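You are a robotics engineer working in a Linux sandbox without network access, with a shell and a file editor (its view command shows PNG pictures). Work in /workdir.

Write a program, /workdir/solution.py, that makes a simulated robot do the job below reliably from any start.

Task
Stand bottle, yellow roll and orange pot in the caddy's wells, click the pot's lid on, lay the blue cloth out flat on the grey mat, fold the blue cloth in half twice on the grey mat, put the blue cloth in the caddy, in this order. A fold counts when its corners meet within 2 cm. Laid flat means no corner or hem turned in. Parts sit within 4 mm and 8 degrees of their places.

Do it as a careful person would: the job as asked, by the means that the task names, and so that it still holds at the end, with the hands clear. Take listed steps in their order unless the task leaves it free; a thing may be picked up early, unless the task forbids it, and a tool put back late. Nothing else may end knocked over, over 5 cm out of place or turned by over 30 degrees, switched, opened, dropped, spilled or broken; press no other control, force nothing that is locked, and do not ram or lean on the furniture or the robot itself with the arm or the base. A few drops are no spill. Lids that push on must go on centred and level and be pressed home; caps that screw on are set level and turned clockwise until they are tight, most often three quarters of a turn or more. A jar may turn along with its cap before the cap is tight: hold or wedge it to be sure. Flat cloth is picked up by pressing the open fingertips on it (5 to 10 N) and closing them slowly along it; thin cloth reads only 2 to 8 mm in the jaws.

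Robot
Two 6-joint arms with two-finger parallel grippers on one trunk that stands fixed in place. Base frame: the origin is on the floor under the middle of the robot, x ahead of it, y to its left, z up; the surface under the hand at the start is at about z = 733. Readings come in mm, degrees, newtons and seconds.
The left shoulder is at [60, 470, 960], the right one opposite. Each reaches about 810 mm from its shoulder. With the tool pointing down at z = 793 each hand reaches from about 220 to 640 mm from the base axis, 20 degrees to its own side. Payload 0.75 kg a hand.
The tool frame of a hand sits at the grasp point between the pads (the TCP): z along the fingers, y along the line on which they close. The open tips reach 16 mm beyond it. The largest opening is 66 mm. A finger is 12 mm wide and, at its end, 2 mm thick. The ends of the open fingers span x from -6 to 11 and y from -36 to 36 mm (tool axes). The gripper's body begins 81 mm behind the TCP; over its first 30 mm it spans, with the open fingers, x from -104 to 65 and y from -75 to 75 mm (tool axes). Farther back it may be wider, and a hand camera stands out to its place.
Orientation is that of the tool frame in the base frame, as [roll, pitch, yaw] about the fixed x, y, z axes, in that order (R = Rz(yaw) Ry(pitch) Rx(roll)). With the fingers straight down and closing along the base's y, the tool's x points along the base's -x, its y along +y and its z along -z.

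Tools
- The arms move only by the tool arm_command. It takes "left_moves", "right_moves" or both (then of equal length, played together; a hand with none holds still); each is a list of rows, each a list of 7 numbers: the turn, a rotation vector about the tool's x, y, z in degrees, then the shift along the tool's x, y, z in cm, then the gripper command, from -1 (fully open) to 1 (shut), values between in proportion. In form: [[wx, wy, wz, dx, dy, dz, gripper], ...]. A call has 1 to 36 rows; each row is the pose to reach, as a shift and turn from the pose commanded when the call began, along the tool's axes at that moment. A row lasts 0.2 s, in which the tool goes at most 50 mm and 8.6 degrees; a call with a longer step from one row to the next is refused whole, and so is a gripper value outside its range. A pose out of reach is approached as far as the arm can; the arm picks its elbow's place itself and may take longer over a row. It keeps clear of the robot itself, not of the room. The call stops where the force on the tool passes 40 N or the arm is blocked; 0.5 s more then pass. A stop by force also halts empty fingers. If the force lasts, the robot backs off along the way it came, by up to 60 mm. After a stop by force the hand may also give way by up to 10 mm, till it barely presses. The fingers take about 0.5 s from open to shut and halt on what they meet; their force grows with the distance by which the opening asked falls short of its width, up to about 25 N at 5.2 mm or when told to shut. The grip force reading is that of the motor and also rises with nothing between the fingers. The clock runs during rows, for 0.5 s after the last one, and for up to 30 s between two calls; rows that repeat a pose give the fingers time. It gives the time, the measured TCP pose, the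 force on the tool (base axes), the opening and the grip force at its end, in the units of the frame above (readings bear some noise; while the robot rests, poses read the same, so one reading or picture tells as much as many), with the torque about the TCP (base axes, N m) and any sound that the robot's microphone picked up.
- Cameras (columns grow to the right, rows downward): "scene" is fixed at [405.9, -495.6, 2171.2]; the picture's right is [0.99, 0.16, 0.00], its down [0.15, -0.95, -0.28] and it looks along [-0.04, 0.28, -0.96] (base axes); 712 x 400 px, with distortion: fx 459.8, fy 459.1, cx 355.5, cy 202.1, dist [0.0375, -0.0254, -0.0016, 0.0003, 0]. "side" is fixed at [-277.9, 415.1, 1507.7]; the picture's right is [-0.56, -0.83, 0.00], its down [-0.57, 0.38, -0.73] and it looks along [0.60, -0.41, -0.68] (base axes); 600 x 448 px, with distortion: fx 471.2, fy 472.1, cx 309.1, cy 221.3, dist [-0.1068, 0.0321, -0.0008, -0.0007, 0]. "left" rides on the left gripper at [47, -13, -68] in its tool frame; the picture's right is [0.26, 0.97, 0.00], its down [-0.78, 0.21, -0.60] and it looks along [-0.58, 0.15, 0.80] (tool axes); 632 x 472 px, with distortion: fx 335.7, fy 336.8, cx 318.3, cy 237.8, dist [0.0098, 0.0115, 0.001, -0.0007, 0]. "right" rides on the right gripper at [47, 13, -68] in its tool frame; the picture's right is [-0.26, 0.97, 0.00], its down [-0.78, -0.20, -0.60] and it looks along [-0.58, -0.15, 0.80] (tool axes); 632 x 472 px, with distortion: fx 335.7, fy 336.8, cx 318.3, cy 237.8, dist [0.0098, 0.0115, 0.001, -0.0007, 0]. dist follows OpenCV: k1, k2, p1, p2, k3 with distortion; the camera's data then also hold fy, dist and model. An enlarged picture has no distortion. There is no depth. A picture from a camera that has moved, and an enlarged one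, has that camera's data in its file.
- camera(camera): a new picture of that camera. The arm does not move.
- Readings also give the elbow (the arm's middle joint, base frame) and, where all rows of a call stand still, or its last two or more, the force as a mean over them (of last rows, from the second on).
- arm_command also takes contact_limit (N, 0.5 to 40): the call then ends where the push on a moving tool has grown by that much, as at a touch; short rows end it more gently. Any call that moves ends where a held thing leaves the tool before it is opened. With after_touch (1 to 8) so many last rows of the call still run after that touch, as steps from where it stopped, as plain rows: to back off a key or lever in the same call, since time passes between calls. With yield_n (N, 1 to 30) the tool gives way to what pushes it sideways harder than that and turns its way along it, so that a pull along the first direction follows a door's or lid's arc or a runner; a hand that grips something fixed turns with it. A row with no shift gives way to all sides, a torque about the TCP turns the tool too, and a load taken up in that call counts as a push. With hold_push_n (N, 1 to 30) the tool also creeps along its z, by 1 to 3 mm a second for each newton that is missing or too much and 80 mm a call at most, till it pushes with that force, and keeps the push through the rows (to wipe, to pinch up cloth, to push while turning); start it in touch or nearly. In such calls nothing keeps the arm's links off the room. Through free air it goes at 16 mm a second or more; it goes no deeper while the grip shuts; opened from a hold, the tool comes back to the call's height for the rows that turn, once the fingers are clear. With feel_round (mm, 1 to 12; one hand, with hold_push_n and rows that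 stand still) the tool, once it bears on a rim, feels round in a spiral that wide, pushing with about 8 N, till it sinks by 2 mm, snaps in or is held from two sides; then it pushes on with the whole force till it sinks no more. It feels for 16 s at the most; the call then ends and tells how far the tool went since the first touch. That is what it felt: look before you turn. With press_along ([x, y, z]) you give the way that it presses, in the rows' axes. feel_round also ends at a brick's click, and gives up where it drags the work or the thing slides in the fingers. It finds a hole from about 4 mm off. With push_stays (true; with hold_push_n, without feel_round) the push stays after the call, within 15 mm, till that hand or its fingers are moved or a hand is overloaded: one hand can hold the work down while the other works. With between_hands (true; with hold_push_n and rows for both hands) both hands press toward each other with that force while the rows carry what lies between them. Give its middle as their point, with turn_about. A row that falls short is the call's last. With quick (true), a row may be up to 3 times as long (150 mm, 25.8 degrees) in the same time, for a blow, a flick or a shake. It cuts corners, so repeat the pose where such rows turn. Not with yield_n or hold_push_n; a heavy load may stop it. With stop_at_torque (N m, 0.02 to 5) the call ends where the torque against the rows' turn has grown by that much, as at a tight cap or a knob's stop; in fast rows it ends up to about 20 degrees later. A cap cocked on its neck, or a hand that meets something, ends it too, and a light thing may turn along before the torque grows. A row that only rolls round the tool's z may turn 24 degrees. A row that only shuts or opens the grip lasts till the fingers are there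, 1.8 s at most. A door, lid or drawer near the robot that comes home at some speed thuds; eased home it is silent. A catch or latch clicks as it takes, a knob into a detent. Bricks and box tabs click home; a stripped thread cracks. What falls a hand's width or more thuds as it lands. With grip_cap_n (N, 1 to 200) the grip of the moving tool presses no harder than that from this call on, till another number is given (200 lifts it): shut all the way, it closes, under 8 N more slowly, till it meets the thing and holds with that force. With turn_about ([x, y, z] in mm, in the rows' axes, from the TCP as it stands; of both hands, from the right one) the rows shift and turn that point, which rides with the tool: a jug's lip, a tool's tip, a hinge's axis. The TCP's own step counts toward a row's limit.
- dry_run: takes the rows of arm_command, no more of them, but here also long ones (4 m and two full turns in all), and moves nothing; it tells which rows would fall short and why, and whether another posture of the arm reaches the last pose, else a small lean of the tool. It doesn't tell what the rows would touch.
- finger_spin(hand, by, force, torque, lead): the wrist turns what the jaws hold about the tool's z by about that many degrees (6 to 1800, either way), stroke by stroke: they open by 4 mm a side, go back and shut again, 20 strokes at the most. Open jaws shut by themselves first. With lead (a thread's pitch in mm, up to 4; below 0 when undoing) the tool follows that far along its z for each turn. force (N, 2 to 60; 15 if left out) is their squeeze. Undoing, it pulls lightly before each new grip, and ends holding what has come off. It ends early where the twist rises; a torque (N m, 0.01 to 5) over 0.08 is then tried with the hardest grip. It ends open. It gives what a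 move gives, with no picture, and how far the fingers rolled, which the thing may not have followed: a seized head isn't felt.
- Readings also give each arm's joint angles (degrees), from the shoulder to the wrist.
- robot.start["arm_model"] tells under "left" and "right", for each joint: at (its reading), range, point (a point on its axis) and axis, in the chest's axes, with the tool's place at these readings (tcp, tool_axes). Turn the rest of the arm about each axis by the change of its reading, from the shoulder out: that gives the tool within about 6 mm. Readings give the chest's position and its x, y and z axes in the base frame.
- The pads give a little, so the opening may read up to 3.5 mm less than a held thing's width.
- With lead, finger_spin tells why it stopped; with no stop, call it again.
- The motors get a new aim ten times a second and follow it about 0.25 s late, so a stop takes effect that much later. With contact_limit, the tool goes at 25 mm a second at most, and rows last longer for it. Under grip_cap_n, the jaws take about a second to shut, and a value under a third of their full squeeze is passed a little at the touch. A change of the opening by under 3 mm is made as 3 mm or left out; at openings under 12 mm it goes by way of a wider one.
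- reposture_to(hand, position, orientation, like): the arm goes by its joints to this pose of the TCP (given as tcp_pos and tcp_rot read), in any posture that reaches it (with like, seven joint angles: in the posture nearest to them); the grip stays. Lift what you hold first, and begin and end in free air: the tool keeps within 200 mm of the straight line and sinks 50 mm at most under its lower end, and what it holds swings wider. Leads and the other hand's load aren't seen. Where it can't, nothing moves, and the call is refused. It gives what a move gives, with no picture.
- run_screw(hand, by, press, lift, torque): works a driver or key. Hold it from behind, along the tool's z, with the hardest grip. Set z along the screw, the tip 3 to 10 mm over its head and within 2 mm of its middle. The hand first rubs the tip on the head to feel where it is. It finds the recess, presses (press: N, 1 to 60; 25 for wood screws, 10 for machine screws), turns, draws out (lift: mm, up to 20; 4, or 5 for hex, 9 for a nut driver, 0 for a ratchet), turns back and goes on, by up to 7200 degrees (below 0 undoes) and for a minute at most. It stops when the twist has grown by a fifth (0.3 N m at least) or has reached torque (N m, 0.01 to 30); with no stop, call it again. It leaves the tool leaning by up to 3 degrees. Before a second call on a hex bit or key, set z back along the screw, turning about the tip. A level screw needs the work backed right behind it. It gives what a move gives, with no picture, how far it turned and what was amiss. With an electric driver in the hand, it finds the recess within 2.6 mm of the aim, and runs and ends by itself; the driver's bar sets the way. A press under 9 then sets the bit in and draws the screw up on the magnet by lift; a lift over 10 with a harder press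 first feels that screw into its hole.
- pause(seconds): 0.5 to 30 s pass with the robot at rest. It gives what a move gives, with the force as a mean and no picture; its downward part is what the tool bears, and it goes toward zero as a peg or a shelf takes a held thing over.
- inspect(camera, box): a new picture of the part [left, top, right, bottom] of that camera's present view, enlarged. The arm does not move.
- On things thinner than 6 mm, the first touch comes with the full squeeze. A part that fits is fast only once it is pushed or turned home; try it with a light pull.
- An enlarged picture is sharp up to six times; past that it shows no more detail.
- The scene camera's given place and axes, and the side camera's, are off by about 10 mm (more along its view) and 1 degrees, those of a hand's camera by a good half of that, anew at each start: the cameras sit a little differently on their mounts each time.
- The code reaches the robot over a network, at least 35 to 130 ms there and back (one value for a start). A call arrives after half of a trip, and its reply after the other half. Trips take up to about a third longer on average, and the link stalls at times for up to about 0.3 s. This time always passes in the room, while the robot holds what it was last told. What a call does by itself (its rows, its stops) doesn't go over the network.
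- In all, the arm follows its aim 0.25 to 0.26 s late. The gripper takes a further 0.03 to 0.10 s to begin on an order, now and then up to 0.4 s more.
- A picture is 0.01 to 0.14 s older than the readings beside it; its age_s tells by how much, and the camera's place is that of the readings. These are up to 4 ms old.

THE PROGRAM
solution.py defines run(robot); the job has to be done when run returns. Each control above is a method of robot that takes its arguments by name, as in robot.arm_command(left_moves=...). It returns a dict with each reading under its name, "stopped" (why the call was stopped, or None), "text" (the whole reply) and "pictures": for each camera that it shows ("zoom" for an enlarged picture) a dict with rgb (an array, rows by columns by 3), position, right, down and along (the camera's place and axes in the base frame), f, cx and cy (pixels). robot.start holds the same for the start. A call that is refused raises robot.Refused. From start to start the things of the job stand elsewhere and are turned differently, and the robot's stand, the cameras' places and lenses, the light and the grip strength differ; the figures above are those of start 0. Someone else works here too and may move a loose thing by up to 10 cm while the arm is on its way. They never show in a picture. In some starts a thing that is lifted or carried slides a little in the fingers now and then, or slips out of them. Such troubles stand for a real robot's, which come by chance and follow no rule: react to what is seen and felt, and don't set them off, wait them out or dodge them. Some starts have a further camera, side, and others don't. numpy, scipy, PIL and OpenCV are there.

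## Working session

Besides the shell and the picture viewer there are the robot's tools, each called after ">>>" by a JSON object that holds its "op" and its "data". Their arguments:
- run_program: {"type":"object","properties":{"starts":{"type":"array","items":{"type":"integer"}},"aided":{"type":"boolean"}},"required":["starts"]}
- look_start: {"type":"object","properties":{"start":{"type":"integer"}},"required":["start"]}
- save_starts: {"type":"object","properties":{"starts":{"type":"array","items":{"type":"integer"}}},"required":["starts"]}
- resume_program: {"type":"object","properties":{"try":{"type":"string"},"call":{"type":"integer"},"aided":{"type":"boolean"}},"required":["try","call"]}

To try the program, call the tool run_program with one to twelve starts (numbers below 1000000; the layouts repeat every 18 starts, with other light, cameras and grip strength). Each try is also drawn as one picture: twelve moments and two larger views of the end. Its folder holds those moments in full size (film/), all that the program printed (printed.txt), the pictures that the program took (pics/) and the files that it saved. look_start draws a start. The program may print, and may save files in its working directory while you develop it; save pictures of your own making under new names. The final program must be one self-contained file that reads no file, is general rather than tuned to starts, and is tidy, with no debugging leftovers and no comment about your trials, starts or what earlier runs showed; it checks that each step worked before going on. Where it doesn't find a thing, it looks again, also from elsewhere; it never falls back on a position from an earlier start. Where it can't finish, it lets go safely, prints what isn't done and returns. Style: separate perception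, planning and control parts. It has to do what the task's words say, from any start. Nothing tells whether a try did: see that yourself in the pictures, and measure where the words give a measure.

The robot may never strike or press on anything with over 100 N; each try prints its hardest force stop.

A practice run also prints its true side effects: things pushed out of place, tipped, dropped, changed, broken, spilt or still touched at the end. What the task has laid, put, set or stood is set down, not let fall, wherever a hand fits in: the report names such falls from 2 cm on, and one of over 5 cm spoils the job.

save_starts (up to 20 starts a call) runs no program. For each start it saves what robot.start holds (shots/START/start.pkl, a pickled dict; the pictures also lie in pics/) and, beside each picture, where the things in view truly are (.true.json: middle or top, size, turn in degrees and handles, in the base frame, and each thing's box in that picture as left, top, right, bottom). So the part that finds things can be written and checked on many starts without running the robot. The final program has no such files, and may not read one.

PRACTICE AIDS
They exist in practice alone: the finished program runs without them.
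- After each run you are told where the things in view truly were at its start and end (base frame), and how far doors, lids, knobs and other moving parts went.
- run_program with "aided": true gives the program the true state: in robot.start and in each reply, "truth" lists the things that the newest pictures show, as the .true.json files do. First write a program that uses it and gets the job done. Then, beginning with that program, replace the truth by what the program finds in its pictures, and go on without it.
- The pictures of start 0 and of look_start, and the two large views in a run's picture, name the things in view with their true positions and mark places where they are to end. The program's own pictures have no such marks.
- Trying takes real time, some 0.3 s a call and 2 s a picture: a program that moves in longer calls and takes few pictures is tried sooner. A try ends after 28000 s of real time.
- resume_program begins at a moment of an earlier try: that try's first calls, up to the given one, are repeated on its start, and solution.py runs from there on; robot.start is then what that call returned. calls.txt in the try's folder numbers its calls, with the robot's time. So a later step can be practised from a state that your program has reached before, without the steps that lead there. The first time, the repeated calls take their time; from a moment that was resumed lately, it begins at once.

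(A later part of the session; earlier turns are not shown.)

```bash
cd /workdir && cat src/45_cloth_planning.py
```

```text
# =============================================================================
# Planning: holds on the cloth
# =============================================================================

HALF_SIDE = CLOTH_SIDE / 2
FLAP = 14.0
HEM_DEPTH = 18.0
CORNER_INSET = 16.0
SWEEP = 20.0
NO_PLAN = (np.inf, None)


def cheapest(plans):
    """Of (cost, plan) pairs, the one that costs least."""
    return min(plans, key=lambda plan: plan[0], default=NO_PLAN)


def by_cost(plans):
    return sorted(plans, key=lambda plan: plan[0])


def tips_pose(tips, yaw, lean):
    pose = hand_pose(tips, yaw, lean)
    return shifted(pose, -pose[:3, :3] @ TIPS)


def holding_pose(arm, tips, yaw, lean, obstacles):
    """The hand with its tips at the point, leaning out as far as the arm's length and the wall ask."""
    outward = heading(arm.kinematics.azimuth(tips))
    for more in range(0, 91, 2):
        pose = tips_pose(tips, yaw, lean + more * outward)
        if arm.kinematics.reaches(pose, 14) and obstacles.wall_clearance(apply(pose, HAND_BODY)) > 10:
            return pose
    return within_reach(arm, tips_pose(tips, yaw, lean + 60 * outward))


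class Jaws:
    """How the fingertips take the cloth at a point of its edge, closing along the given way.

    The inner finger pins the cloth at the anchor. The outer one, rolled down to the mat, meets the edge
    and then rises with it, so that the hem stands up between the pads as a flap and makes no loop.
    """

    def __init__(self, edge, way, depth, thickness=2.3):
        self.edge, self.way, self.inward, self.depth, self.thickness = edge, way, way, depth, thickness
        self.anchor, self.opening = edge + depth * way, depth + 13

    @property
    def held(self):
        """The point of the cloth that comes to be at the fingertips."""
        return self.edge + FLAP * self.way

    def middle(self, opening):
        return self.anchor - self.way * opening / 2

    def level(self, opening):
        """The roll that has one finger on the cloth and the other on the mat."""
        return min(13.0, math.degrees(math.atan2(self.thickness, opening + 2)))

    def roll(self, opening):
        return np.interp(self.depth - opening, (2, 7, self.depth - 7, self.depth),
                         (self.level(max(opening, self.depth - 2)), -6, -6, 6))

    def swept(self):
        """Points of the mat that are bare once the hem has been lifted and drawn back."""
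        patch = plan_grid((-12, -22), (6, 22), 1.0).reshape(-1, 2)
        return apply(plan_pose(self.anchor, bearing(self.inward), CLOTH_Z), at_height(patch, 0))


class AcrossJaws(Jaws):
    """Level jaws that close on a point from both sides, and raise a ridge that runs inward from it."""

    def __init__(self, point, inward, opening):
        super().__init__(point, inward, 0.0)
        self.way, self.opening = left_of(inward), opening

    @property
    def held(self):
        return self.anchor

    def middle(self, opening):
        return self.anchor

    def roll(self, opening):
        return 0.0


class WadJaws(Jaws):
    """Jaws that gather all layers at the closed corner of the folded cloth."""

    def __init__(self, edge, way):
        super().__init__(edge, way, 30.0, 4.35)

    def roll(self, opening):
        return self.level(opening)


class CombJaws(Jaws):
    """Jaws that open instead: the inner finger pins the cloth, and the outer one strokes out what is turned in."""

    def __init__(self, dent, point, way):
        super().__init__(point + dent * way, way, dent + 8)
        self.opening = min(2 * dent + 24, 62)

    def roll(self, opening):
        return -math.degrees(math.atan2(1.2, max(opening, 8) + 2))


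class Pinch:
    """One hand's way of putting the jaws on the cloth."""

    def __init__(self, arm, jaws, yaw, lean):
        self.arm, self.jaws, self.yaw, self.lean = arm, jaws, yaw, lean

    def pose(self, z=CLOTH_Z, opening=None):
        jaws = self.jaws
        opening = jaws.opening if opening is None else opening
        return tips_pose(at_height(jaws.middle(opening), z), self.yaw,
                         self.lean * heading(self.yaw) + jaws.roll(opening) * jaws.way)

    def closing_pose(self, opening):
        """The pose to aim at while pressing and closing: a pressing arm gives way along its reach and its lean."""
        drift = 6 * heading(self.arm.kinematics.azimuth(at_height(self.jaws.anchor, 0))) + 0.3 * self.lean * heading(self.yaw)
        closed = np.clip(2.5 - 2.5 * opening / self.jaws.opening, 0, 1)
        return shifted(self.pose(CLOTH_Z + 5, opening), at_height(-closed * drift, 0))

    def lifted_pose(self):
        return shifted(self.pose(CLOTH_Z + 42, 0), at_height(22 * self.jaws.inward, 0))

    def is_possible(self, obstacles):
        poses = [self.pose(CLOTH_Z - 10, width) for width in (self.jaws.opening, 9, 0)] + [self.pose(CLOTH_Z + 40)]
        return (all(self.arm.kinematics.reaches(pose, 10) and abs(self.arm.kinematics.solve(pose)[5]) < 165 for pose in poses)
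                and all(obstacles.hand_clearance(self.pose(CLOTH_Z, width), width + 10) > 5 for width in (self.jaws.opening, 0))
                and trunk_clearance(poses[0]) > 0)


def hem_jaws(cloth, point, along, depth=HEM_DEPTH, thickness=2.3):
    """Ways to set the jaws across the hem at the point, each with its cost."""
    inward = left_of(along) * np.sign(left_of(along) @ (cloth.centre - point))
    ways = [(turn, heading(bearing(inward) + turn)) for turn in (0, 15, -15, 30, -30)]
    return [(0.8 * abs(turn), Jaws(cloth.entry(point, way), way, depth, thickness)) for turn, way in ways]


def tip_jaws(cloth, tip, misses):
    return hem_jaws(cloth, tip.point, left_of(tip.inward), HEM_DEPTH + 1 + 3 * misses)


def plan_pinches(arm, jaws_plans, facing, obstacles, most=40):
    """The cheapest pinches that the arm can make with such jaws, upright and facing that way if it may be."""
    plans = [(cost + 0.2 * abs(lean) + 0.012 * lean ** 2 + 0.15 * abs(wrap(yaw - facing)), Pinch(arm, jaws, yaw, lean))
             for cost, jaws in jaws_plans for yaw in (bearing(jaws.way) + 90, bearing(jaws.way) - 90)
             for lean in range(-36, 41, 4)]
    return list(itertools.islice((plan for plan in by_cost(plans) if plan[1].is_possible(obstacles)), most))


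def plan_pair(lefts, rights, serves=lambda pinches: True):
    """The cost and the pinches of the cheapest pair that leaves room between the hands and serves its purpose."""
    pairs = by_cost((left[0] + right[0], (left[1], right[1])) for left in lefts for right in rights)
    roomy = (pair for pair in pairs if room_between([pinch.pose() for pinch in pair[1]]) > 10)
    return next((pair for pair in itertools.islice(roomy, 25) if serves(pair[1])), NO_PLAN)


class Bar:
    """The edge by which one hand or both carry the cloth. Its way is square to it, with the left hand on its left."""

    CHANGES = range(-16, 29, 4)

    def __init__(self, pinches, obstacles, way=None):
        self.pinches, self.obstacles = pinches, obstacles
        self.arms = [pinch.arm for pinch in pinches]
        first, last = pinches[0].jaws.held, pinches[-1].jaws.held
        self.middle, self.length = (first + last) / 2, norm(last - first)
        self.way = bearing(last - first) + 90 if way is None else way
        self.room = np.inf

    def _hand(self, pinch, middle, z, way, change):
        """A hand's pose, leaning in by so much more than it did when it pinched, and how far it clears the table's things."""
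        inward, turn = pinch.arm.side * heading(way - 90), wrap(pinch.yaw - self.way)
        lean = pinch.lean * heading(way + turn) + change * inward
        pose = holding_pose(pinch.arm, at_height(middle - self.length / 2 * inward, z), way + turn, lean, self.obstacles)
        return pose, self.obstacles.hand_clearance(pose, 30)

    def poses(self, middle, z, way, beyond=0.0):
        """The hands' poses, in a posture that also serves so far on along the way; the least room is noted."""
        shift, hands, best = beyond * heading(way), {}, (-np.inf, None)
        for changes in sorted(itertools.product(self.CHANGES, repeat=len(self.arms)), key=lambda c: np.dot(c, c)):
            for key in set(zip(self.pinches, changes)) - set(hands):
                hands[key] = self._hand(key[0], middle + shift, z, way, key[1])
            poses, rooms = zip(*(hands[key] for key in zip(self.pinches, changes)))
            if min(rooms) > best[0]:
                best = max(best, (min(*rooms, room_between(poses) - 4), poses), key=lambda plan: plan[0])
            if best[0] > 8:
                break
        self.room = min(self.room, best[0])
        return {arm: shifted(pose, -at_height(shift, 0)) for arm, pose in zip(self.arms, best[1])}


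def raised(stop, shift):
    return {arm: shifted(pose, shift) for arm, pose in stop.items()}


# =============================================================================
# Planning: spreading the cloth
# =============================================================================

def flat_place(mat):
    """Where the middle of the spread cloth is to lie: within reach, clear of the wall, a side near both arms."""
    return mat.point(np.clip(445 - mat.centre[0], -22, 12), 4)


def is_flat(quad, leeway):
    """Whether the outline is the whole cloth's; a leeway of 1 lets slight wrinkles pass."""
    return (quad.lengths.min() > CLOTH_SIDE - 7 - 5 * leeway and quad.skew < 4.5 + 4 * leeway
            and quad.blunt.max() < 6 + 2 * leeway and quad.waviness < 6 + 2 * leeway and quad.cloth.spread > 0.95)


def is_on_mat(cloth, mat):
    return np.abs(mat.local(cloth.outline)).max() < MAT_SIDE / 2


class Lay:
    """One turn at spreading: the cloth is pinched, hung up and laid down along a way, its lower edge trailing."""

    def __init__(self, kind, end, way, drop, drag, longest=0.0, backwards=False):
        self.kind, self.end, self.way, self.drop, self.longest = kind, end, way, drop, longest
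        self.along = heading(way + 180 * backwards)
        self.start, self.top = end - (drop + drag) * self.along, MAT_Z + drop + 25
        self.pinches = None

    def by(self, pinches):
        self.pinches = pinches
        return self if pinches else None

    def lifting(self, bar):
        """Up till the cloth hangs clear, and only then across."""
        over = np.array([min(bar.middle[0], 470), bar.middle[1]])
        return [bar.poses(bar.middle, 880, bar.way), bar.poses(over, self.top, bar.way + wrap(self.way - bar.way) / 2),
                bar.poses(self.start, self.top, self.way)]

    def landing(self, bar):
        return bar.poses(self.end, MAT_Z + 6, self.way, SWEEP * (self.along @ heading(self.way)))

    def stops(self, bar):
        touching, last = self.start + 65 * self.along, self.landing(bar)
        stops = [(self.start, self.top), (self.start, self.top - 15), (touching, self.top - 45),
                 ((touching + self.end) / 2 - 5 * self.along, MAT_Z + self.drop / 2 - 6)]
        return [bar.poses(xy, z, self.way) for xy, z in stops] + [raised(last, at_height(-14 * self.along, 6)), last]

    def is_possible(self, pinches, obstacles):
        bar = Bar(pinches, obstacles)
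        self.landing(bar)
        return bar.room > 3


class SpreadPlanner:
    """Chooses the next turn from the cloth's outline.

    Trailed by any point, a cloth ends in a true corner. Laid by its head and by a point beside that
    corner, it lies in two unequal halves, and the greater one shows a whole hem. Laid by a hem it is spread.
    Deep pinches would crease it and a pull across the threads would skew it, so there are none.
    """

    def __init__(self, arms, mat):
        self.arms, self.mat = arms, mat
        self.kinds, self.best, self.stalled, self.misses, self.combed = [None], 0.0, 0, 0, []

    def plan_combing(self, quad, obstacles):
        """A stroke over a corner or hem that is turned in, unless the last one there did no good; or None."""
        for dent, point, way in quad.dents():
            if 6 < dent < 48 and all(norm(point - place) > 50 or dent < before - 4 for place, before in self.combed):
                self.combed.append((point, dent))
                jaws = [(0.0, CombJaws(dent, point, way))]
                stroke = cheapest(plan for arm in self.arms for plan in plan_pinches(arm, jaws, bearing(way), obstacles, 1))[1]
                if stroke:
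                    return stroke
        return None

    def plan(self, cloth, obstacles):
        self.cloth, self.obstacles, last = cloth, obstacles, self.kinds[-1]
        if last == "side" and not self.misses:
            self.stalled = 0 if cloth.spread > self.best + 0.03 else self.stalled + (1 if cloth.spread > 0.85 else 3)
        self.best = max(self.best, cloth.spread)
        choices = []
        if self.stalled < 6 and self.misses < 3:
            if cloth.spread > 0.6 or last == "slant":
                choices.append(self._by_side)
            if last in ("tip", "slant", "side") and self.kinds[-2:] != ["slant", "slant"]:
                choices.append(self._by_slant)
        for choice in choices + [self._by_tip, self._by_face]:
            lay = choice()
            if lay:
                return lay
        raise Failure("the cloth lies out of both hands' reach")

    def note(self, lay, held):
        self.misses = 0 if held else self.misses + 1
        if held:
            self.kinds.append(lay.kind)
            self.combed = []
            if lay.kind != "side":
                self.best, self.stalled = 0.0, 0

    def _pair(self, lay, holds):
        """The cost and the pinches for the lay, from two holds: each a point with its ways to set the jaws."""
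        left, right = sorted(holds, key=lambda hold: -hold[0][1])
        return plan_pair(*(plan_pinches(arm, jaws, bearing(other[0] - point), self.obstacles)
                           for arm, (point, jaws), other in zip(self.arms, (left, right), (right, left))),
                         lambda pinches: lay.is_possible(pinches, self.obstacles))

    def _sides(self):
        """Pairs of corners between which a whole hem may run, each with the doubt about it."""
        cloth, sides = self.cloth, []
        for first, last in itertools.permutations(cloth.corners(150), 2):
            length, along = norm(last.point - first.point), unit(last.point - first.point)
            outside = (first.point - cloth.between(first, last)) @ left_of(along)
            crooked = np.abs(outside if cloth.spread > 0.75 else np.concatenate([outside[:50], outside[-50:], outside / 3])).max()
            if 225 < length < CLOTH_SIDE + 20 and crooked < 30:
                doubt = sum(0.5 * max(abs(corner.angle - 90) - 15, 0) for corner in (first, last))
                doubt += 0.3 * abs(CLOTH_SIDE - length) + 0.7 * crooked
                if doubt < 25 or cloth.spread > 0.6:
                    sides.append((doubt + 0.2 * abs(wrap(bearing(along) + 90)), (first.point, last.point)))
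        return by_cost(sides)

< truncated lines 324-391 >
...65, 295)


class Fold:
    """Both hands take the near side by its ends, draw the cloth in, and turn that side over on to the far one.

    Layers that have met don't slide on each other, so the arch's height decides where the crease comes to lie.
    Sides and lifts are kept as pairs: for the left hand's end, then for the right hand's.
    """

    # Stops of the arch, by the layers held: how far before the target side the tips are, and how high.
    ARCHES = {1: ((132, 114), (90, 96), (53, 63), (28, 32), (13, 8)),
              2: ((135, 118), (94, 99), (58, 66), (34, 35), (20, 11))}
    DRAWN = (208, 140)
    # By the layers held: how far each hand goes on beyond the target side, and how far both go to the right.
    AHEAD = {1: (1.0, 7.0), 2: (3.0, 3.0)}
    RIGHTWARD = {1: 9.0, 2: -3.0}

    def __init__(self, quad, layers, mat):
        self.quad, self.layers = quad, layers
        self.source, self.target = np.array(quad.side(3)), np.array(quad.side(1)[::-1])
        self.across = unit(self.target.mean(0) - self.source.mean(0))
        self.target += self.across * (near_edge(mat) + 10 + HALF_SIDE - self.target[:, 0].mean())
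        self.lifts, self.pinches = np.zeros(2), None

    def plan(self, arms, obstacles):
        """Choose the pinches, the hands of the second fold with their slim sides together; whether there are any."""
        along, choices, second = unit(self.source[1] - self.source[0]), [], self.layers == 2
        for end, (arm, corner, inward) in enumerate(zip(arms, self.source, (along, -along))):
            figures = (HEM_DEPTH + 3, 4.0) if second and end == 0 else ()
            jaws = hem_jaws(self.quad.cloth, corner + CORNER_INSET * inward, inward, *figures)
            pinches = plan_pinches(arm, jaws, bearing(inward) + 180 * second, obstacles)
            choices.append([(cost * (2 - end), pinch) for cost, pinch in pinches])
        self.pinches = plan_pair(*choices, lambda pinches: self._is_possible(Bar(pinches, obstacles)))[1]
        return self.pinches is not None

    def _is_possible(self, bar):
        self.drawing_stops(bar), self.arch_stops(bar)
        return bar.room > 3

    @property
    def way(self):
        return bearing(self.target[1] - self.target[0]) + 90

    def outward(self, end):
        return unit(self.target[end] - self.target[1 - end])

    def _over_target(self, bar):
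        """Where the bar's middle belongs on the target side; the second fold is reckoned from its open, left end alone."""
        edge = np.mean([pinch.jaws.edge for pinch in bar.pinches], 0)
        places = [self.target[end] - (edge - self.source[end]) @ unit(self.source[1 - end] - self.source[end]) * self.outward(end)
                  for end in (0, 1)]
        return np.mean(places[:3 - self.layers], 0) + self.RIGHTWARD[self.layers] * self.outward(1)

    def drawing_stops(self, bar):
        back, height = self.DRAWN
        return [bar.poses(bar.middle, MAT_Z + 70, bar.way),
                bar.poses(self._over_target(bar) - back * self.across, MAT_Z + height, bar.way)]

    def arch_stops(self, bar):
        arch, stops = self.ARCHES[self.layers], []
        for back, height in arch:
            last = height == arch[-1][1]
            poses = bar.poses(self._over_target(bar) - back * self.across, MAT_Z + height, self.way, SWEEP * last)
            rises = self.lifts * (not last) * height / arch[0][1]
            stops.append({arm: shifted(poses[arm], at_height(ahead * self.across, rise))
                          for arm, ahead, rise in zip(bar.arms, self.AHEAD[self.layers], rises)})
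        return stops

    def plan_combing(self, arms, obstacles):
        """Strokes that lay the cloth's own corners down again where the jaws have left them curled."""
        strokes = []
        for end in range(3 - self.layers):
            way = -unit(self.outward(end) + heading(self.way))
            plans = plan_pinches(arms[end], [(0.0, CombJaws(16.0, self.target[end], way))], bearing(-self.outward(end)), obstacles, 1)
            strokes += [stroke for _, stroke in plans]
        return strokes

    def aim_again(self, cloth):
        """Take the target side from the outline of what still lies on the mat, where that shows it whole."""
        along = unit(self.target[1] - self.target[0])
        side = cloth.line_near(self.target[0] + 25 * along, self.target[1] - 25 * along, 45)
        corners = []
        for point in self.target:
            point = crossing(side, (point, self.across))
            corners.append(crossing(side, cloth.line_near(point - 15 * self.across, point - 55 * self.across, 35)))
        if (abs(norm(corners[1] - corners[0]) - norm(self.target[1] - self.target[0])) < 20
                and all(abs(cloth.depth(corner)) < 12 for corner in corners)):
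            self.target = np.array(corners)

    def follow(self, offsets):
        """Move the target's ends by what the hands' cameras saw: so far ahead and so far outward."""
        self.target = self.target + [ahead * heading(self.way) + out * self.outward(end)
                                     for end, (ahead, out) in enumerate(np.nan_to_num(offsets))]


def is_halved(quad):
    """Whether the outline is that of the cloth folded evenly in half."""
    excess = np.sort(quad.lengths) - (HALF_SIDE, HALF_SIDE, CLOTH_SIDE, CLOTH_SIDE)
    return np.abs(excess).max() < 13 and quad.blunt.max() < 16 and quad.waviness < 13 and quad.skew < 8


def is_quartered(quad, open_way, widest, lowest=None):
    """Whether the cloth lies folded twice, with no wider a gap between its corners, which meet at that bearing."""
    excess = quad.lengths - HALF_SIDE - 2
    return (np.abs(excess).max() < widest - 6.5 and quad.blunt.max() < widest + 2 and quad.waviness < widest - 5
            and OpenCorner(quad, open_way).gap(lowest) < widest)


class Turn:
    """Both hands slide the half-folded cloth a quarter round, which brings its left end before the robot."""

    def __init__(self, arms, quad, goal, obstacles):
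        self.arms, self.obstacles = arms, obstacles
        self.start, self.goal, self.yaws, self.lean = quad.corners.mean(0), goal, (0, 0), 0
        self.yaw = bearing(quad.corners[0] - quad.corners[3]) + 90
        self.angle = 91 - self.yaw
        far = np.clip(550 - goal[0], 35, 75)
        self.spots = (142 - far / 2, -far)

    def poses(self, share):
        yaw, middle = self.yaw + share * self.angle, self.start + share * (self.goal - self.start)
        poses = {}
        for arm, spot, turn in zip(self.arms, self.spots, self.yaws):
            tips = at_height(middle + spot * (1 + 0.02 * share) * heading(yaw + 90), CLOTH_Z)
            poses[arm] = holding_pose(arm, tips, yaw + turn, self.lean * heading(arm.kinematics.azimuth(tips)), self.obstacles)
        return poses

    def stops(self, count=25):
        return [self.poses(share) for share in np.linspace(0, 1, count)]

    def _cost(self, stance):
        self.yaws, self.lean = stance
        stops = self.stops(5)
        room = min(min(room_between(list(stop.values())), *(self.obstacles.hand_clearance(pose, 0) for pose in stop.values()),
                       *map(trunk_clearance, stop.values())) for stop in stops)
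        wound = [np.array([arm.kinematics.wound_yaw(stop[arm]) for stop in stops]) for arm in self.arms]
        lean = max(norm(yaw_and_lean(pose)[1]) for stop in stops for pose in stop.values())
        return np.inf if room < 5 or np.abs(np.diff(wound)).max() > 90 else lean + self.lean - min(room, 20)

    def plan(self):
        """Choose how the hands stand to the cloth; whether they can make the turn."""
        stances = itertools.product(itertools.product(range(0, 360, 90), repeat=2), (8, 18))
        cost, (self.yaws, self.lean) = cheapest((self._cost(stance), stance) for stance in stances)
        return cost < np.inf


def plan_turn(arms, quad, mat, obstacles):
    """A turn to the place nearest to the robot's middle that leaves room for the second fold."""
    def serves(middle):
        strip = Cloth(middle + rectangle(HALF_SIDE, HALF_SIDE / 2))
        return Fold(Quad(strip), 2, mat).plan(arms, obstacles)

    for y in (0, 15, 30, 45, 60, -15):
        goal = np.array([near_edge(mat) + HALF_SIDE + 5, y])
        turn = Turn(arms, quad, goal, obstacles)
        if abs(y - mat.centre[1]) < 95 and serves(goal - (0, 12)) and turn.plan():
            return turn
    return None


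# =============================================================================
# Planning: laying the folded cloth in the tray
# =============================================================================

class Route:
    """A way to tow the folded cloth by its closed corner, low over the table and the rim, into the tray.

    Left to hang, the layers would part. Towed, the cloth trails like a cart, so the way has to bend gently.
    A route's figures are the cloth's middle and bearing at the start, two points that shape the way, and the
    bearing at the end. Many routes are weighed at once, with points of the plan as complex numbers.
    """

    HELD = 73.0
    WHEELBASE = 115.0

    def __init__(self, figures, caddy):
        x, y, first, *shape, last = np.transpose(figures)
        self.figures, self.caddy, self.last = figures, caddy, np.radians(last)
        self.tray = complex(*caddy.point(TRAY_CENTRE)[:2])
        ends = (x + 1j * y + self.HELD * np.exp(1j * np.radians(first)), self.tray + (self.HELD + 8) * np.exp(1j * self.last))
        share = np.linspace(0, 1, 25)[:, None]
        points = (ends[0], ends[0] + shape[0] + 1j * shape[1], ends[1] + shape[2] + 1j * shape[3], ends[1])
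        self.tips = sum(math.comb(3, k) * share ** k * (1 - share) ** (3 - k) * point for k, point in enumerate(points))
        ways = [np.radians(first)]
        for step in np.diff(self.tips, axis=0):
            ways.append(ways[-1] + (step * np.exp(-1j * ways[-1])).imag / self.WHEELBASE)
        self.ways = np.array(ways)
        self.middles = self.tips - self.HELD * np.exp(1j * self.ways)

    def _beside(self, point):
        """How far the point lies outside the cloth, all along the way."""
        local = (point - self.middles) * np.exp(-1j * (self.ways + np.pi / 4))
        return np.maximum(np.abs(local.real), np.abs(local.imag)) - HALF_SIDE / 2

    def costs(self, arm, obstacles):
        def beyond(value, limit):
            return np.maximum(value - limit, 0) ** 2

        steps, mat = np.diff(self.tips, axis=0), obstacles.mat
        reach = self.tips - complex(*arm.kinematics.shoulder[:2])
        far = self.middles.real + HALF_SIDE / 2 ** 0.5 * np.maximum(np.abs(np.cos(self.ways)), np.abs(np.sin(self.ways)))
        per_mm = (2 + 0.05 * beyond(np.degrees(np.abs(np.angle(steps * np.exp(-1j * self.ways[:-1])))), 38)
                  + (0.05 * beyond(far - mat.centre[0], MAT_SIDE / 2 + WALL_BEYOND_MAT - 10)
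                     + 0.01 * beyond(mat.centre[0] - self.middles.real, 160) + 0.05 * beyond(-self.tips.real, -255)
                     + 0.002 * beyond(np.abs(reach), 600))[1:])
        cramped = beyond(-np.abs(self.tips[0] - self.tray), -165)
        for part in PARTS[:3]:
            well = complex(*self.caddy.seat(part)[:2])
            per_mm += 0.05 * beyond(-self._beside(well), -part.radius - 12)[1:]
            cramped += beyond(-np.abs(self.tips[0] - well), -part.radius - 112)
        askew = np.degrees(self.ways[-1]) - bearing(self.caddy.pose[:2, 0])
        along = reach[0] * np.exp(-1j * self.ways[0])
        lean = (np.abs(along.imag) - np.sqrt(np.maximum(575 ** 2 - along.real ** 2, 0))) / 4
        return ((per_mm * np.abs(steps)).sum(0) / 100 + beyond(np.degrees(np.abs(self.ways[-1] - self.last)), 0)
                + 0.06 * beyond(np.abs(askew % 90 - 45), 5) + 0.03 * beyond(lean, 0) + beyond(np.abs(along.real), 570)
                + 0.05 * cramped)


def plan_route(arm, caddy, obstacles, middle, way, free):
    """The cost and the best route from the cloth's place or, if it is free to be shoved, from any place on the mat."""
    mat = obstacles.mat

    def costs(figures):
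        shoving = 0.02 * np.hypot(*(figures[:2].T - middle).T) + 0.1 * np.abs(figures[2] - way)
        return Route(figures.T, caddy).costs(arm, obstacles) + shoving

    start = [(value, value) for value in (*middle, way)]
    if free:
        start = [(near_edge(mat) + 75, mat.centre[0] + 105), (mat.centre[1] - 80, mat.centre[1] + 60), (-140, -20)]
    best = differential_evolution(costs, start + [(-330, 330)] * 4 + [(-230, 60)], popsize=30, maxiter=150, tol=0.002,
                                  seed=0, polish=False, vectorized=True, updating="deferred")
    return best.fun, Route(best.x[None], caddy)


def plan_shove(arm, middle, way, route, obstacles):
    """Stops for open fingertips that slide the cloth from its place to the route's start, or None."""
    goal, angle = route.figures[0, :2], np.clip(route.figures[0, 2] - way, -40, 40)
    marks = np.linspace((*middle, -angle / 2), (*goal, angle / 2), 3 + int(max(norm(goal - middle) / 10, abs(angle) / 3)))
    yaws = arm.kinematics.azimuth(goal) + marks[:, 2]
    for lean in range(0, 41, 4):
        poses = [tips_pose(at_height(mark, CLOTH_Z + 3), yaw, lean * heading(yaw)) for mark, yaw in zip(marks, yaws)]
        if all(arm.kinematics.reaches(shifted(pose, 20 * UP), 14) and obstacles.hand_clearance(pose, 58) > 5 for pose in poses):
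            return [{arm: pose} for pose in poses]
    return None


def plan_tow(arm, cloth, corner, route, obstacles):
    """The pinch on the closed corner and the hand's stops along the route, or None."""
    inward = -heading(route.figures[0, 2])
    jaws = WadJaws(cloth.entry(corner, inward), inward)
    pinches = [pinch for _, pinch in plan_pinches(arm, [(0.0, jaws)], bearing(inward) - 90, obstacles)
               if abs(wrap(pinch.yaw - bearing(inward) + 90)) < 1]
    if not pinches:
        return None
    left = np.append(np.cumsum(np.abs(np.diff(route.tips[::-1, 0])))[::-1], 0)
    heights = FLOOR_Z + np.interp(left, (0, 12, 45, 110, left[0] - 40, left[0]), (9, 20, 36, 46, 46, 28))
    leans = [np.zeros(2)] + [size * heading(way) for size in (10, 20, 30) for way in range(0, 360, 45)]
    lean, stops = pinches[0].lean * heading(pinches[0].yaw), []
    for tips, height, way in zip(route.tips[:, 0], heights, np.degrees(route.ways[:, 0])):
        poses = [holding_pose(arm, np.array([tips.real, tips.imag, height]), way + 90, one, obstacles) for one in leans]
        pose = min(poses, key=lambda pose: norm(yaw_and_lean(pose)[1]) + 0.7 * norm(yaw_and_lean(pose)[1] - lean)
                   - 6 * min(obstacles.hand_clearance(pose, 16), trunk_clearance(pose), 7))
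        lean = yaw_and_lean(pose)[1]
        stops.append({arm: pose})
    return pinches[0], stops


def overhang(cloth, caddy):
    """How far the cloth's outline goes beyond the tray's floor."""
    return np.abs(apply(inverse(caddy.pose), at_height(cloth.outline, 0))[:, :2] - TRAY_CENTRE).max() - TRAY_HALF
```

```bash
cd /workdir && sed -n 320,395p src/45_cloth_planning.py; cat src/30_cloth_sight.py
```

```text
                if doubt < 25 or cloth.spread > 0.6:
                    sides.append((doubt + 0.2 * abs(wrap(bearing(along) + 90)), (first.point, last.point)))
        return by_cost(sides)

    def _by_side(self):
        """Laid forwards, the cloth is turned over, and a corner that was turned under comes to lie on top."""
        tucked = self.combed and Quad(self.cloth).blunt.max() > 8
        best, backwards = NO_PLAN, self.stalled % 2 == 0 and self.cloth.spread > 0.75 and not tucked
        end = flat_place(self.mat) + (HALF_SIDE - FLAP) * heading(self.mat.yaw + 180 * backwards)
        for doubt, (first, last) in self._sides():
            if doubt < best[0]:
                length, inset = norm(last - first), CORNER_INSET * unit(last - first)
                longest = 0.0 if length > CLOTH_SIDE - 14 else min(CLOTH_SIDE + 8, length + 45) - 2 * CORNER_INSET
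                lay = Lay("side", end, self.mat.yaw, CLOTH_SIDE - FLAP, 45, longest, backwards)
                cost, pinches = self._pair(lay, [(point, hem_jaws(self.cloth, point, unit(inset)))
                                                 for point in (first + inset, last - inset)])
                best = cheapest([best, (cost + doubt, lay.by(pinches))])
        return best[1]

    def _by_slant(self):
        """By a point far along a hem from a true corner, and by the end of the cloth opposite that corner."""
        cloth, best, slants = self.cloth, NO_PLAN, []
        for corner, sense in itertools.product(cloth.corners(125), (1, -1)):
            hem, head = cloth.straight(corner, sense)[:150], cloth.farthest_from(corner.point)
            span = norm(head.point - corner.point)
            trailed = self.kinds[-1] != "tip" or corner.point[1] < head.point[1]
            if trailed and corner.angle > 55 and len(hem) > 55 and span > 275:
                doubt = 0.6 * max(abs(corner.angle - 90) - 8, 0) + 0.4 * (150 - len(hem)) + 0.3 * max(380 - span, 0)
                slants.append((doubt, (hem, head)))
        for doubt, (hem, head) in by_cost(slants):
            if doubt < best[0]:
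                lay = Lay("slant", flat_place(self.mat) + (95, 30), 0.0, 265, 60)
                cost, pinches = self._pair(lay, [(hem[-12], hem_jaws(cloth, hem[-12], unit(hem[-1] - hem[8]))),
                                                 (head.point, tip_jaws(cloth, head, self.misses))])
                best = cheapest([best, (cost + doubt, lay.by(pinches))])
        return best[1]

    def _by_tip(self):
        """By the tip that looks most like a true corner; the right hand only brings the cloth into the left one's reach."""
        cloth = self.cloth
        in_a_rut = len(list(itertools.takewhile("tip".__eq__, self.kinds[::-1]))) % 4 == 3
        tips = cloth.corners() + [cloth.corner_at(index) for index in range(0, len(cloth.outline), 60)]
        for arm in self.arms:
            plans = by_cost((cost + 0.6 * abs(tip.angle - 85) + 0.2 * tip.point[1], pinch) for tip in tips for cost, pinch in
                            plan_pinches(arm, tip_jaws(cloth, tip, self.misses), bearing(tip.inward), self.obstacles, 1))
            pinches = [pinch for _, pinch in plans[:1 + self.misses // 2 + 2 * in_a_rut]][-1:]
            if pinches and arm.side > 0:
                return Lay("tip", np.array([390.0, min(self.mat.centre[1] + 430, 400)]), 90.0, 400, 105).by(pinches)
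            if pinches:
                return self._fetching(pinches)
        return None

    def _fetching(self, pinches):
        return Lay("fetch", np.array([400.0, self.mat.centre[1] + 60]), 90.0, 260, 0).by(pinches)

    def _by_face(self):
        """From within its outline, where no hem can be reached."""
        cloth = self.cloth
        spots = [spot for spot in (cloth.centre + plan_grid((-90, -90), (91, 91), 30)).reshape(-1, 2) if cloth.depth(spot) > 18]
        jaws = [(0.3 * norm(spot - cloth.centre), AcrossJaws(spot, heading(way), 34.0))
                for spot in spots for way in range(30 * self.misses, 30 * self.misses + 180, 60)]
        plans = [plan for arm in self.arms for plan in plan_pinches(arm, jaws, 0.0, self.obstacles, 1)]
        return self._fetching([cheapest(plans)[1]]) if plans else None


# =============================================================================
# Planning: folding the cloth
# =============================================================================

def near_edge(mat):
    """How near to the robot cloth may lie on the mat with room for the hands before it."""
    return max(mat.centre[0] - 165, 295)


class Fold:
    """Both hands take the near side by its ends, draw the cloth in, and turn that side over on to the far one.
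# =============================================================================
# Perception: the cloth's outline
# =============================================================================

CLOTH_SIDE = 293.0
CLOTH_Z = 735.0


class Corner:
    """A point of an outline, with the ways that the outline goes on from it."""

    def __init__(self, index, point, ahead, behind):
        self.index, self.point = index, point
        self.angle = (bearing(behind) - bearing(ahead)) % 360
        self.inward = heading(bearing(ahead) + self.angle / 2)


class Cloth:
    """The cloth as it shows from above: its outline runs anticlockwise, a point every mm."""

    def __init__(self, outline, view=None):
        self.view = view
        closed = np.concatenate([outline, outline[:1]])
        gone = np.concatenate([[0], np.cumsum(np.linalg.norm(np.diff(closed, axis=0), axis=1))])
        self.outline = np.stack([np.interp(np.arange(0, gone[-1]), gone, closed[:, k]) for k in (0, 1)], 1)
        moments = cv2.moments(self.outline.astype(np.float32))
        self.centre = np.array([moments["m10"], moments["m01"]]) / moments["m00"]
        self.spread = moments["m00"] / CLOTH_SIDE ** 2

    def depth(self, xy):
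        """How far the point lies inside the outline."""
        return cv2.pointPolygonTest(self.outline.astype(np.float32), (float(xy[0]), float(xy[1])), True)

    def entry(self, xy, way):
        """Where the line through xy enters the cloth."""
        steps = np.arange(-25.0, 40.0)
        inside = [self.depth(xy + step * way) > 0 for step in steps]
        return xy + steps[np.argmax(inside)] * way if any(inside) else xy

    def corner_at(self, index, span=30):
        near = self.outline[(index + np.arange(-span, span + 1)) % len(self.outline)]
        ahead, behind = (unit(part.mean(0) - near[span]) for part in (near[-span // 2:], near[:span // 2]))
        return Corner(index, near[span], ahead, behind)

    def corners(self, widest=135.0, span=22):
        """The outline's points, sharpest first."""
        ahead, behind = (np.roll(self.outline, shift, 0) - self.outline for shift in (-span, span))
        angles = np.degrees(np.arctan2(*behind.T[::-1]) - np.arctan2(*ahead.T[::-1])) % 360
        angles = ndimage.gaussian_filter1d(angles, 1.5, mode="wrap")
        sharpest = (angles == ndimage.minimum_filter1d(angles, span + 1, mode="wrap")) & (angles < widest)
        return sorted((self.corner_at(index) for index in np.flatnonzero(sharpest)), key=lambda corner: corner.angle)

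    def between(self, first, last):
        """The outline from one corner on to another."""
        return np.roll(self.outline, -first.index, 0)[:(last.index - first.index) % len(self.outline) + 1]

    def straight(self, corner, sense):
        """The outline from a corner on, anticlockwise for a sense of 1, as far as it runs straight."""
        points = self.outline[(corner.index + sense * np.arange(int(CLOTH_SIDE))) % len(self.outline)]
        for count in range(30, len(points), 3):
            if np.abs((points[8:count] - points[8]) @ left_of(unit(points[count] - points[8]))).max() > 4.5:
                break
        return points[:count - 6]

    def farthest_from(self, point):
        return self.corner_at(np.linalg.norm(self.outline - point, axis=1).argmax())

    def line_near(self, start, end, within):
        """A point and the direction of the straight line that best fits the outline beside a stretch."""
        along, offsets = unit(end - start), self.outline - start
        beside = (np.abs(offsets @ along - norm(end - start) / 2) < norm(end - start) / 2)
        beside &= np.abs(offsets @ left_of(along)) < within
        if beside.sum() < 10:
            return start, along
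        line = cv2.fitLine(self.outline[beside].astype(np.float32), cv2.DIST_HUBER, 1.5, 0.01, 0.01).ravel()
        return line[2:].astype(float), line[:2] * np.sign(line[:2] @ along)


def crossing(first, second):
    (a, along_a), (b, along_b) = first, second
    slant = along_a @ left_of(along_b)
    return a + along_a * ((b - a) @ left_of(along_b)) / slant if abs(slant) > 0.1 else (a + b) / 2


class Quad:
    """Four straight sides fitted to an outline; the corners run anticlockwise from the near right one."""

    def __init__(self, cloth):
        self.cloth = cloth
        box = cv2.boxPoints(cv2.minAreaRect(cloth.outline.astype(np.float32))).astype(float)
        corners = np.array(sorted(box, key=lambda corner: (bearing(corner - box.mean(0)) + 180) % 360))
        self.corners = np.roll(corners, -corners.sum(1).argmin(), 0)
        for within in (45, 25, 15):
            lines = [cloth.line_near(a + 0.12 * (b - a), b + 0.12 * (a - b), within)
                     for a, b in map(self.side, range(4))]
            self.corners = np.array([crossing(lines[k - 1], lines[k]) for k in range(4)])
        self.corners = np.array([self._sharpened(k) for k in range(4)])
        self.lengths = np.array([norm(b - a) for a, b in map(self.side, range(4))])
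        ways = [bearing(b - a) for a, b in map(self.side, range(4))]
        self.skew = max(abs(wrap(ways[k] - ways[k - 1] - 90)) for k in range(4))
        self.blunt = np.array([-cloth.depth(corner) for corner in self.corners])
        self.waviness = max(abs(cloth.depth(point)) for k in range(4) for point in np.linspace(*self.side(k), 21)[2:-2])

    def side(self, k):
        """Side 0 is the right one, 1 the far one, 2 the left one and 3 the near one."""
        return self.corners[k % 4], self.corners[(k + 1) % 4]

    def dents(self):
        """Where the outline falls short of each corner and each side: by how much, the point and the way in."""
        dents = [(blunt, corner, unit(self.corners.mean(0) - corner)) for blunt, corner in zip(self.blunt, self.corners)]
        for a, b in map(self.side, range(4)):
            point = min(np.linspace(a, b, 21)[2:-2], key=self.cloth.depth)
            dents.append((-self.cloth.depth(point), point, left_of(unit(b - a))))
        return dents

    def _sharpened(self, k):
        """The corner where the ends of its two sides would meet, unless a part of it is missing."""
        corner = self.corners[k]
        ways = [unit(self.corners[(k + step) % 4] - corner) for step in (1, -1)]
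        nearer = crossing(*[self.cloth.line_near(corner + 22 * way, corner + 75 * way, 15) for way in ways])
        return nearer if norm(nearer - corner) < 9 else corner


def cloth_field(view):
    """An image that is over 1 on the blue cloth, in light and shade alike."""
    image = balanced(view)
    return (image[..., 2] - image[..., 0]) / (image[..., 2] + 0.04) * (colour_field(view, "blue") > 0.3) / 0.36


def find_corner(view, near, ahead, outward, z=CLOTH_Z):
    """How far a corner's hem lies ahead of the point and its side outward of it; nan for what doesn't show."""
    steps = np.arange(-45.0, 45.0, 0.5)
    pixels = view.project(at_height(near + steps[:, None, None] * ahead + steps[:, None] * outward, z))
    shown = view.shows(pixels)
    blue = ndimage.binary_opening(shown & (sample(cloth_field(view), pixels) > 1), iterations=2)

    def border(blue, shown, start, end):
        last = len(steps) - 1 - blue[::-1].argmax(0)
        bare = shown[np.minimum(last + 4, len(steps) - 1), np.arange(len(steps))] & (last < len(steps) - 4)
        good = blue.any(0) & bare & (steps > start) & (steps < end)
        return float(np.median(steps[last[good]])) if good.sum() > 6 else np.nan

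    side = border(blue.T, shown.T, -12, 12)
    hem = border(blue, shown, np.nan_to_num(side) - 40, np.nan_to_num(side) - 6)
    return np.array([hem, border(blue.T, shown.T, hem - 13, hem - 3)])


def cloth_share(view, points):
    """The share of the points that the picture shows on blue cloth."""
    pixels = view.project(points)
    shown = view.shows(pixels)
    return float((sample(cloth_field(view), pixels)[shown] > 1).mean()) if shown.any() else 0.0


def find_cloth(view, low, high, z=CLOTH_Z):
    """The largest blue patch of the part of the plan, or None."""
    plan, grid = plan_image(view, cloth_field(view), low, high, 1.0, z)
    patches, count = ndimage.label(ndimage.binary_opening(plan > 1, iterations=2))
    sizes = np.bincount(patches.ravel(), minlength=2)[1:]
    if sizes.max() < 0.08 * CLOTH_SIDE ** 2:
        return None
    patch = ndimage.binary_dilation(patches == sizes.argmax() + 1, iterations=3, mask=plan > 1)
    fine = cv2.resize(cv2.GaussianBlur(patch.astype(np.float32), (0, 0), 1.0), None, fx=3, fy=3)
    contours = cv2.findContours((fine > 0.45).astype(np.uint8), cv2.RETR_EXTERNAL, cv2.CHAIN_APPROX_NONE)[0]
    outline = grid[0, 0] + (max(contours, key=len)[:, 0, ::-1] - 1) / 3
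    outline = ndimage.gaussian_filter1d(outline, 2.0, axis=0, mode="wrap")
    return Cloth(outline if cv2.contourArea(outline.astype(np.float32), True) > 0 else outline[::-1], view)


def edge_strength(patch):
    """How far long edges, about along the patch's rows or columns, stand out of the grain in its middle."""
    offsets, strengths = np.moveaxis(np.mgrid[-30:31, -30:31], 0, -1), []
    for axis in (0, 90):
        responses = []
        for angle in range(axis - 14, axis + 15, 7):
            along, across = offsets @ heading(angle), offsets @ heading(angle + 90)
            kernel = across * np.exp(-(across / 1.6) ** 2 / 2 - (along / 9) ** 2 / 2)
            responses.append(np.abs(cv2.filter2D(patch, -1, kernel)))
        strength = np.max(responses, 0)
        strengths.append(strength / np.median(strength[120:270, 120:270]))
    return np.maximum(*strengths)


class OpenCorner:
    """The corner of the folded cloth at which its own corners meet, with two axes that run inward along its sides."""

    def __init__(self, quad, way):
        k = (quad.corners @ heading(way)).argmax()
        self.cloth, self.point = quad.cloth, quad.corners[k]
        self.axes = np.array([unit(quad.corners[(k + step) % 4] - self.point) for step in (1, -1)])

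    def local(self, points):
        return (points - self.point) @ np.linalg.inv(self.axes)

    def outermost(self):
        """The corners of the layers that stand out the most, on the one side and on the other."""
        outline = self.local(self.cloth.outline)
        return [outline[(outline @ weights).argmin()] for weights in ((1, 0.35), (0.35, 1))]

    def uppermost(self):
        """The top layer's corner: that of the smooth face within the hems' lines."""
        view, steps = self.cloth.view, plan_grid((-12, -12), (135, 135), 0.5)
        patch = sample(log_brightness(view), view.project(at_height(self.point + steps @ self.axes, CLOTH_Z)))
        lines = ndimage.label(edge_strength(patch) > 3)[0]
        hems = (lines > 0) & (np.bincount(lines.ravel())[lines] > 150) & (steps.min(2) < 42)
        faces = ndimage.label(ndimage.distance_transform_edt(~hems) > 10)[0]
        face = steps[faces == faces[200, 200]]
        return face[face.sum(1).argmin()] - 7.5

    def gap(self, lowest=None):
        """How far apart the corners lie; the lowest may be hidden, and given as it was seen while folding."""
        corners = self.outermost() + [self.uppermost()]
        if lowest is not None:
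            corners.append(np.array([self.local(lowest)[0] + 4, corners[1][1]]))
        return max(norm(a - b) for a, b in itertools.combinations(corners, 2))
```

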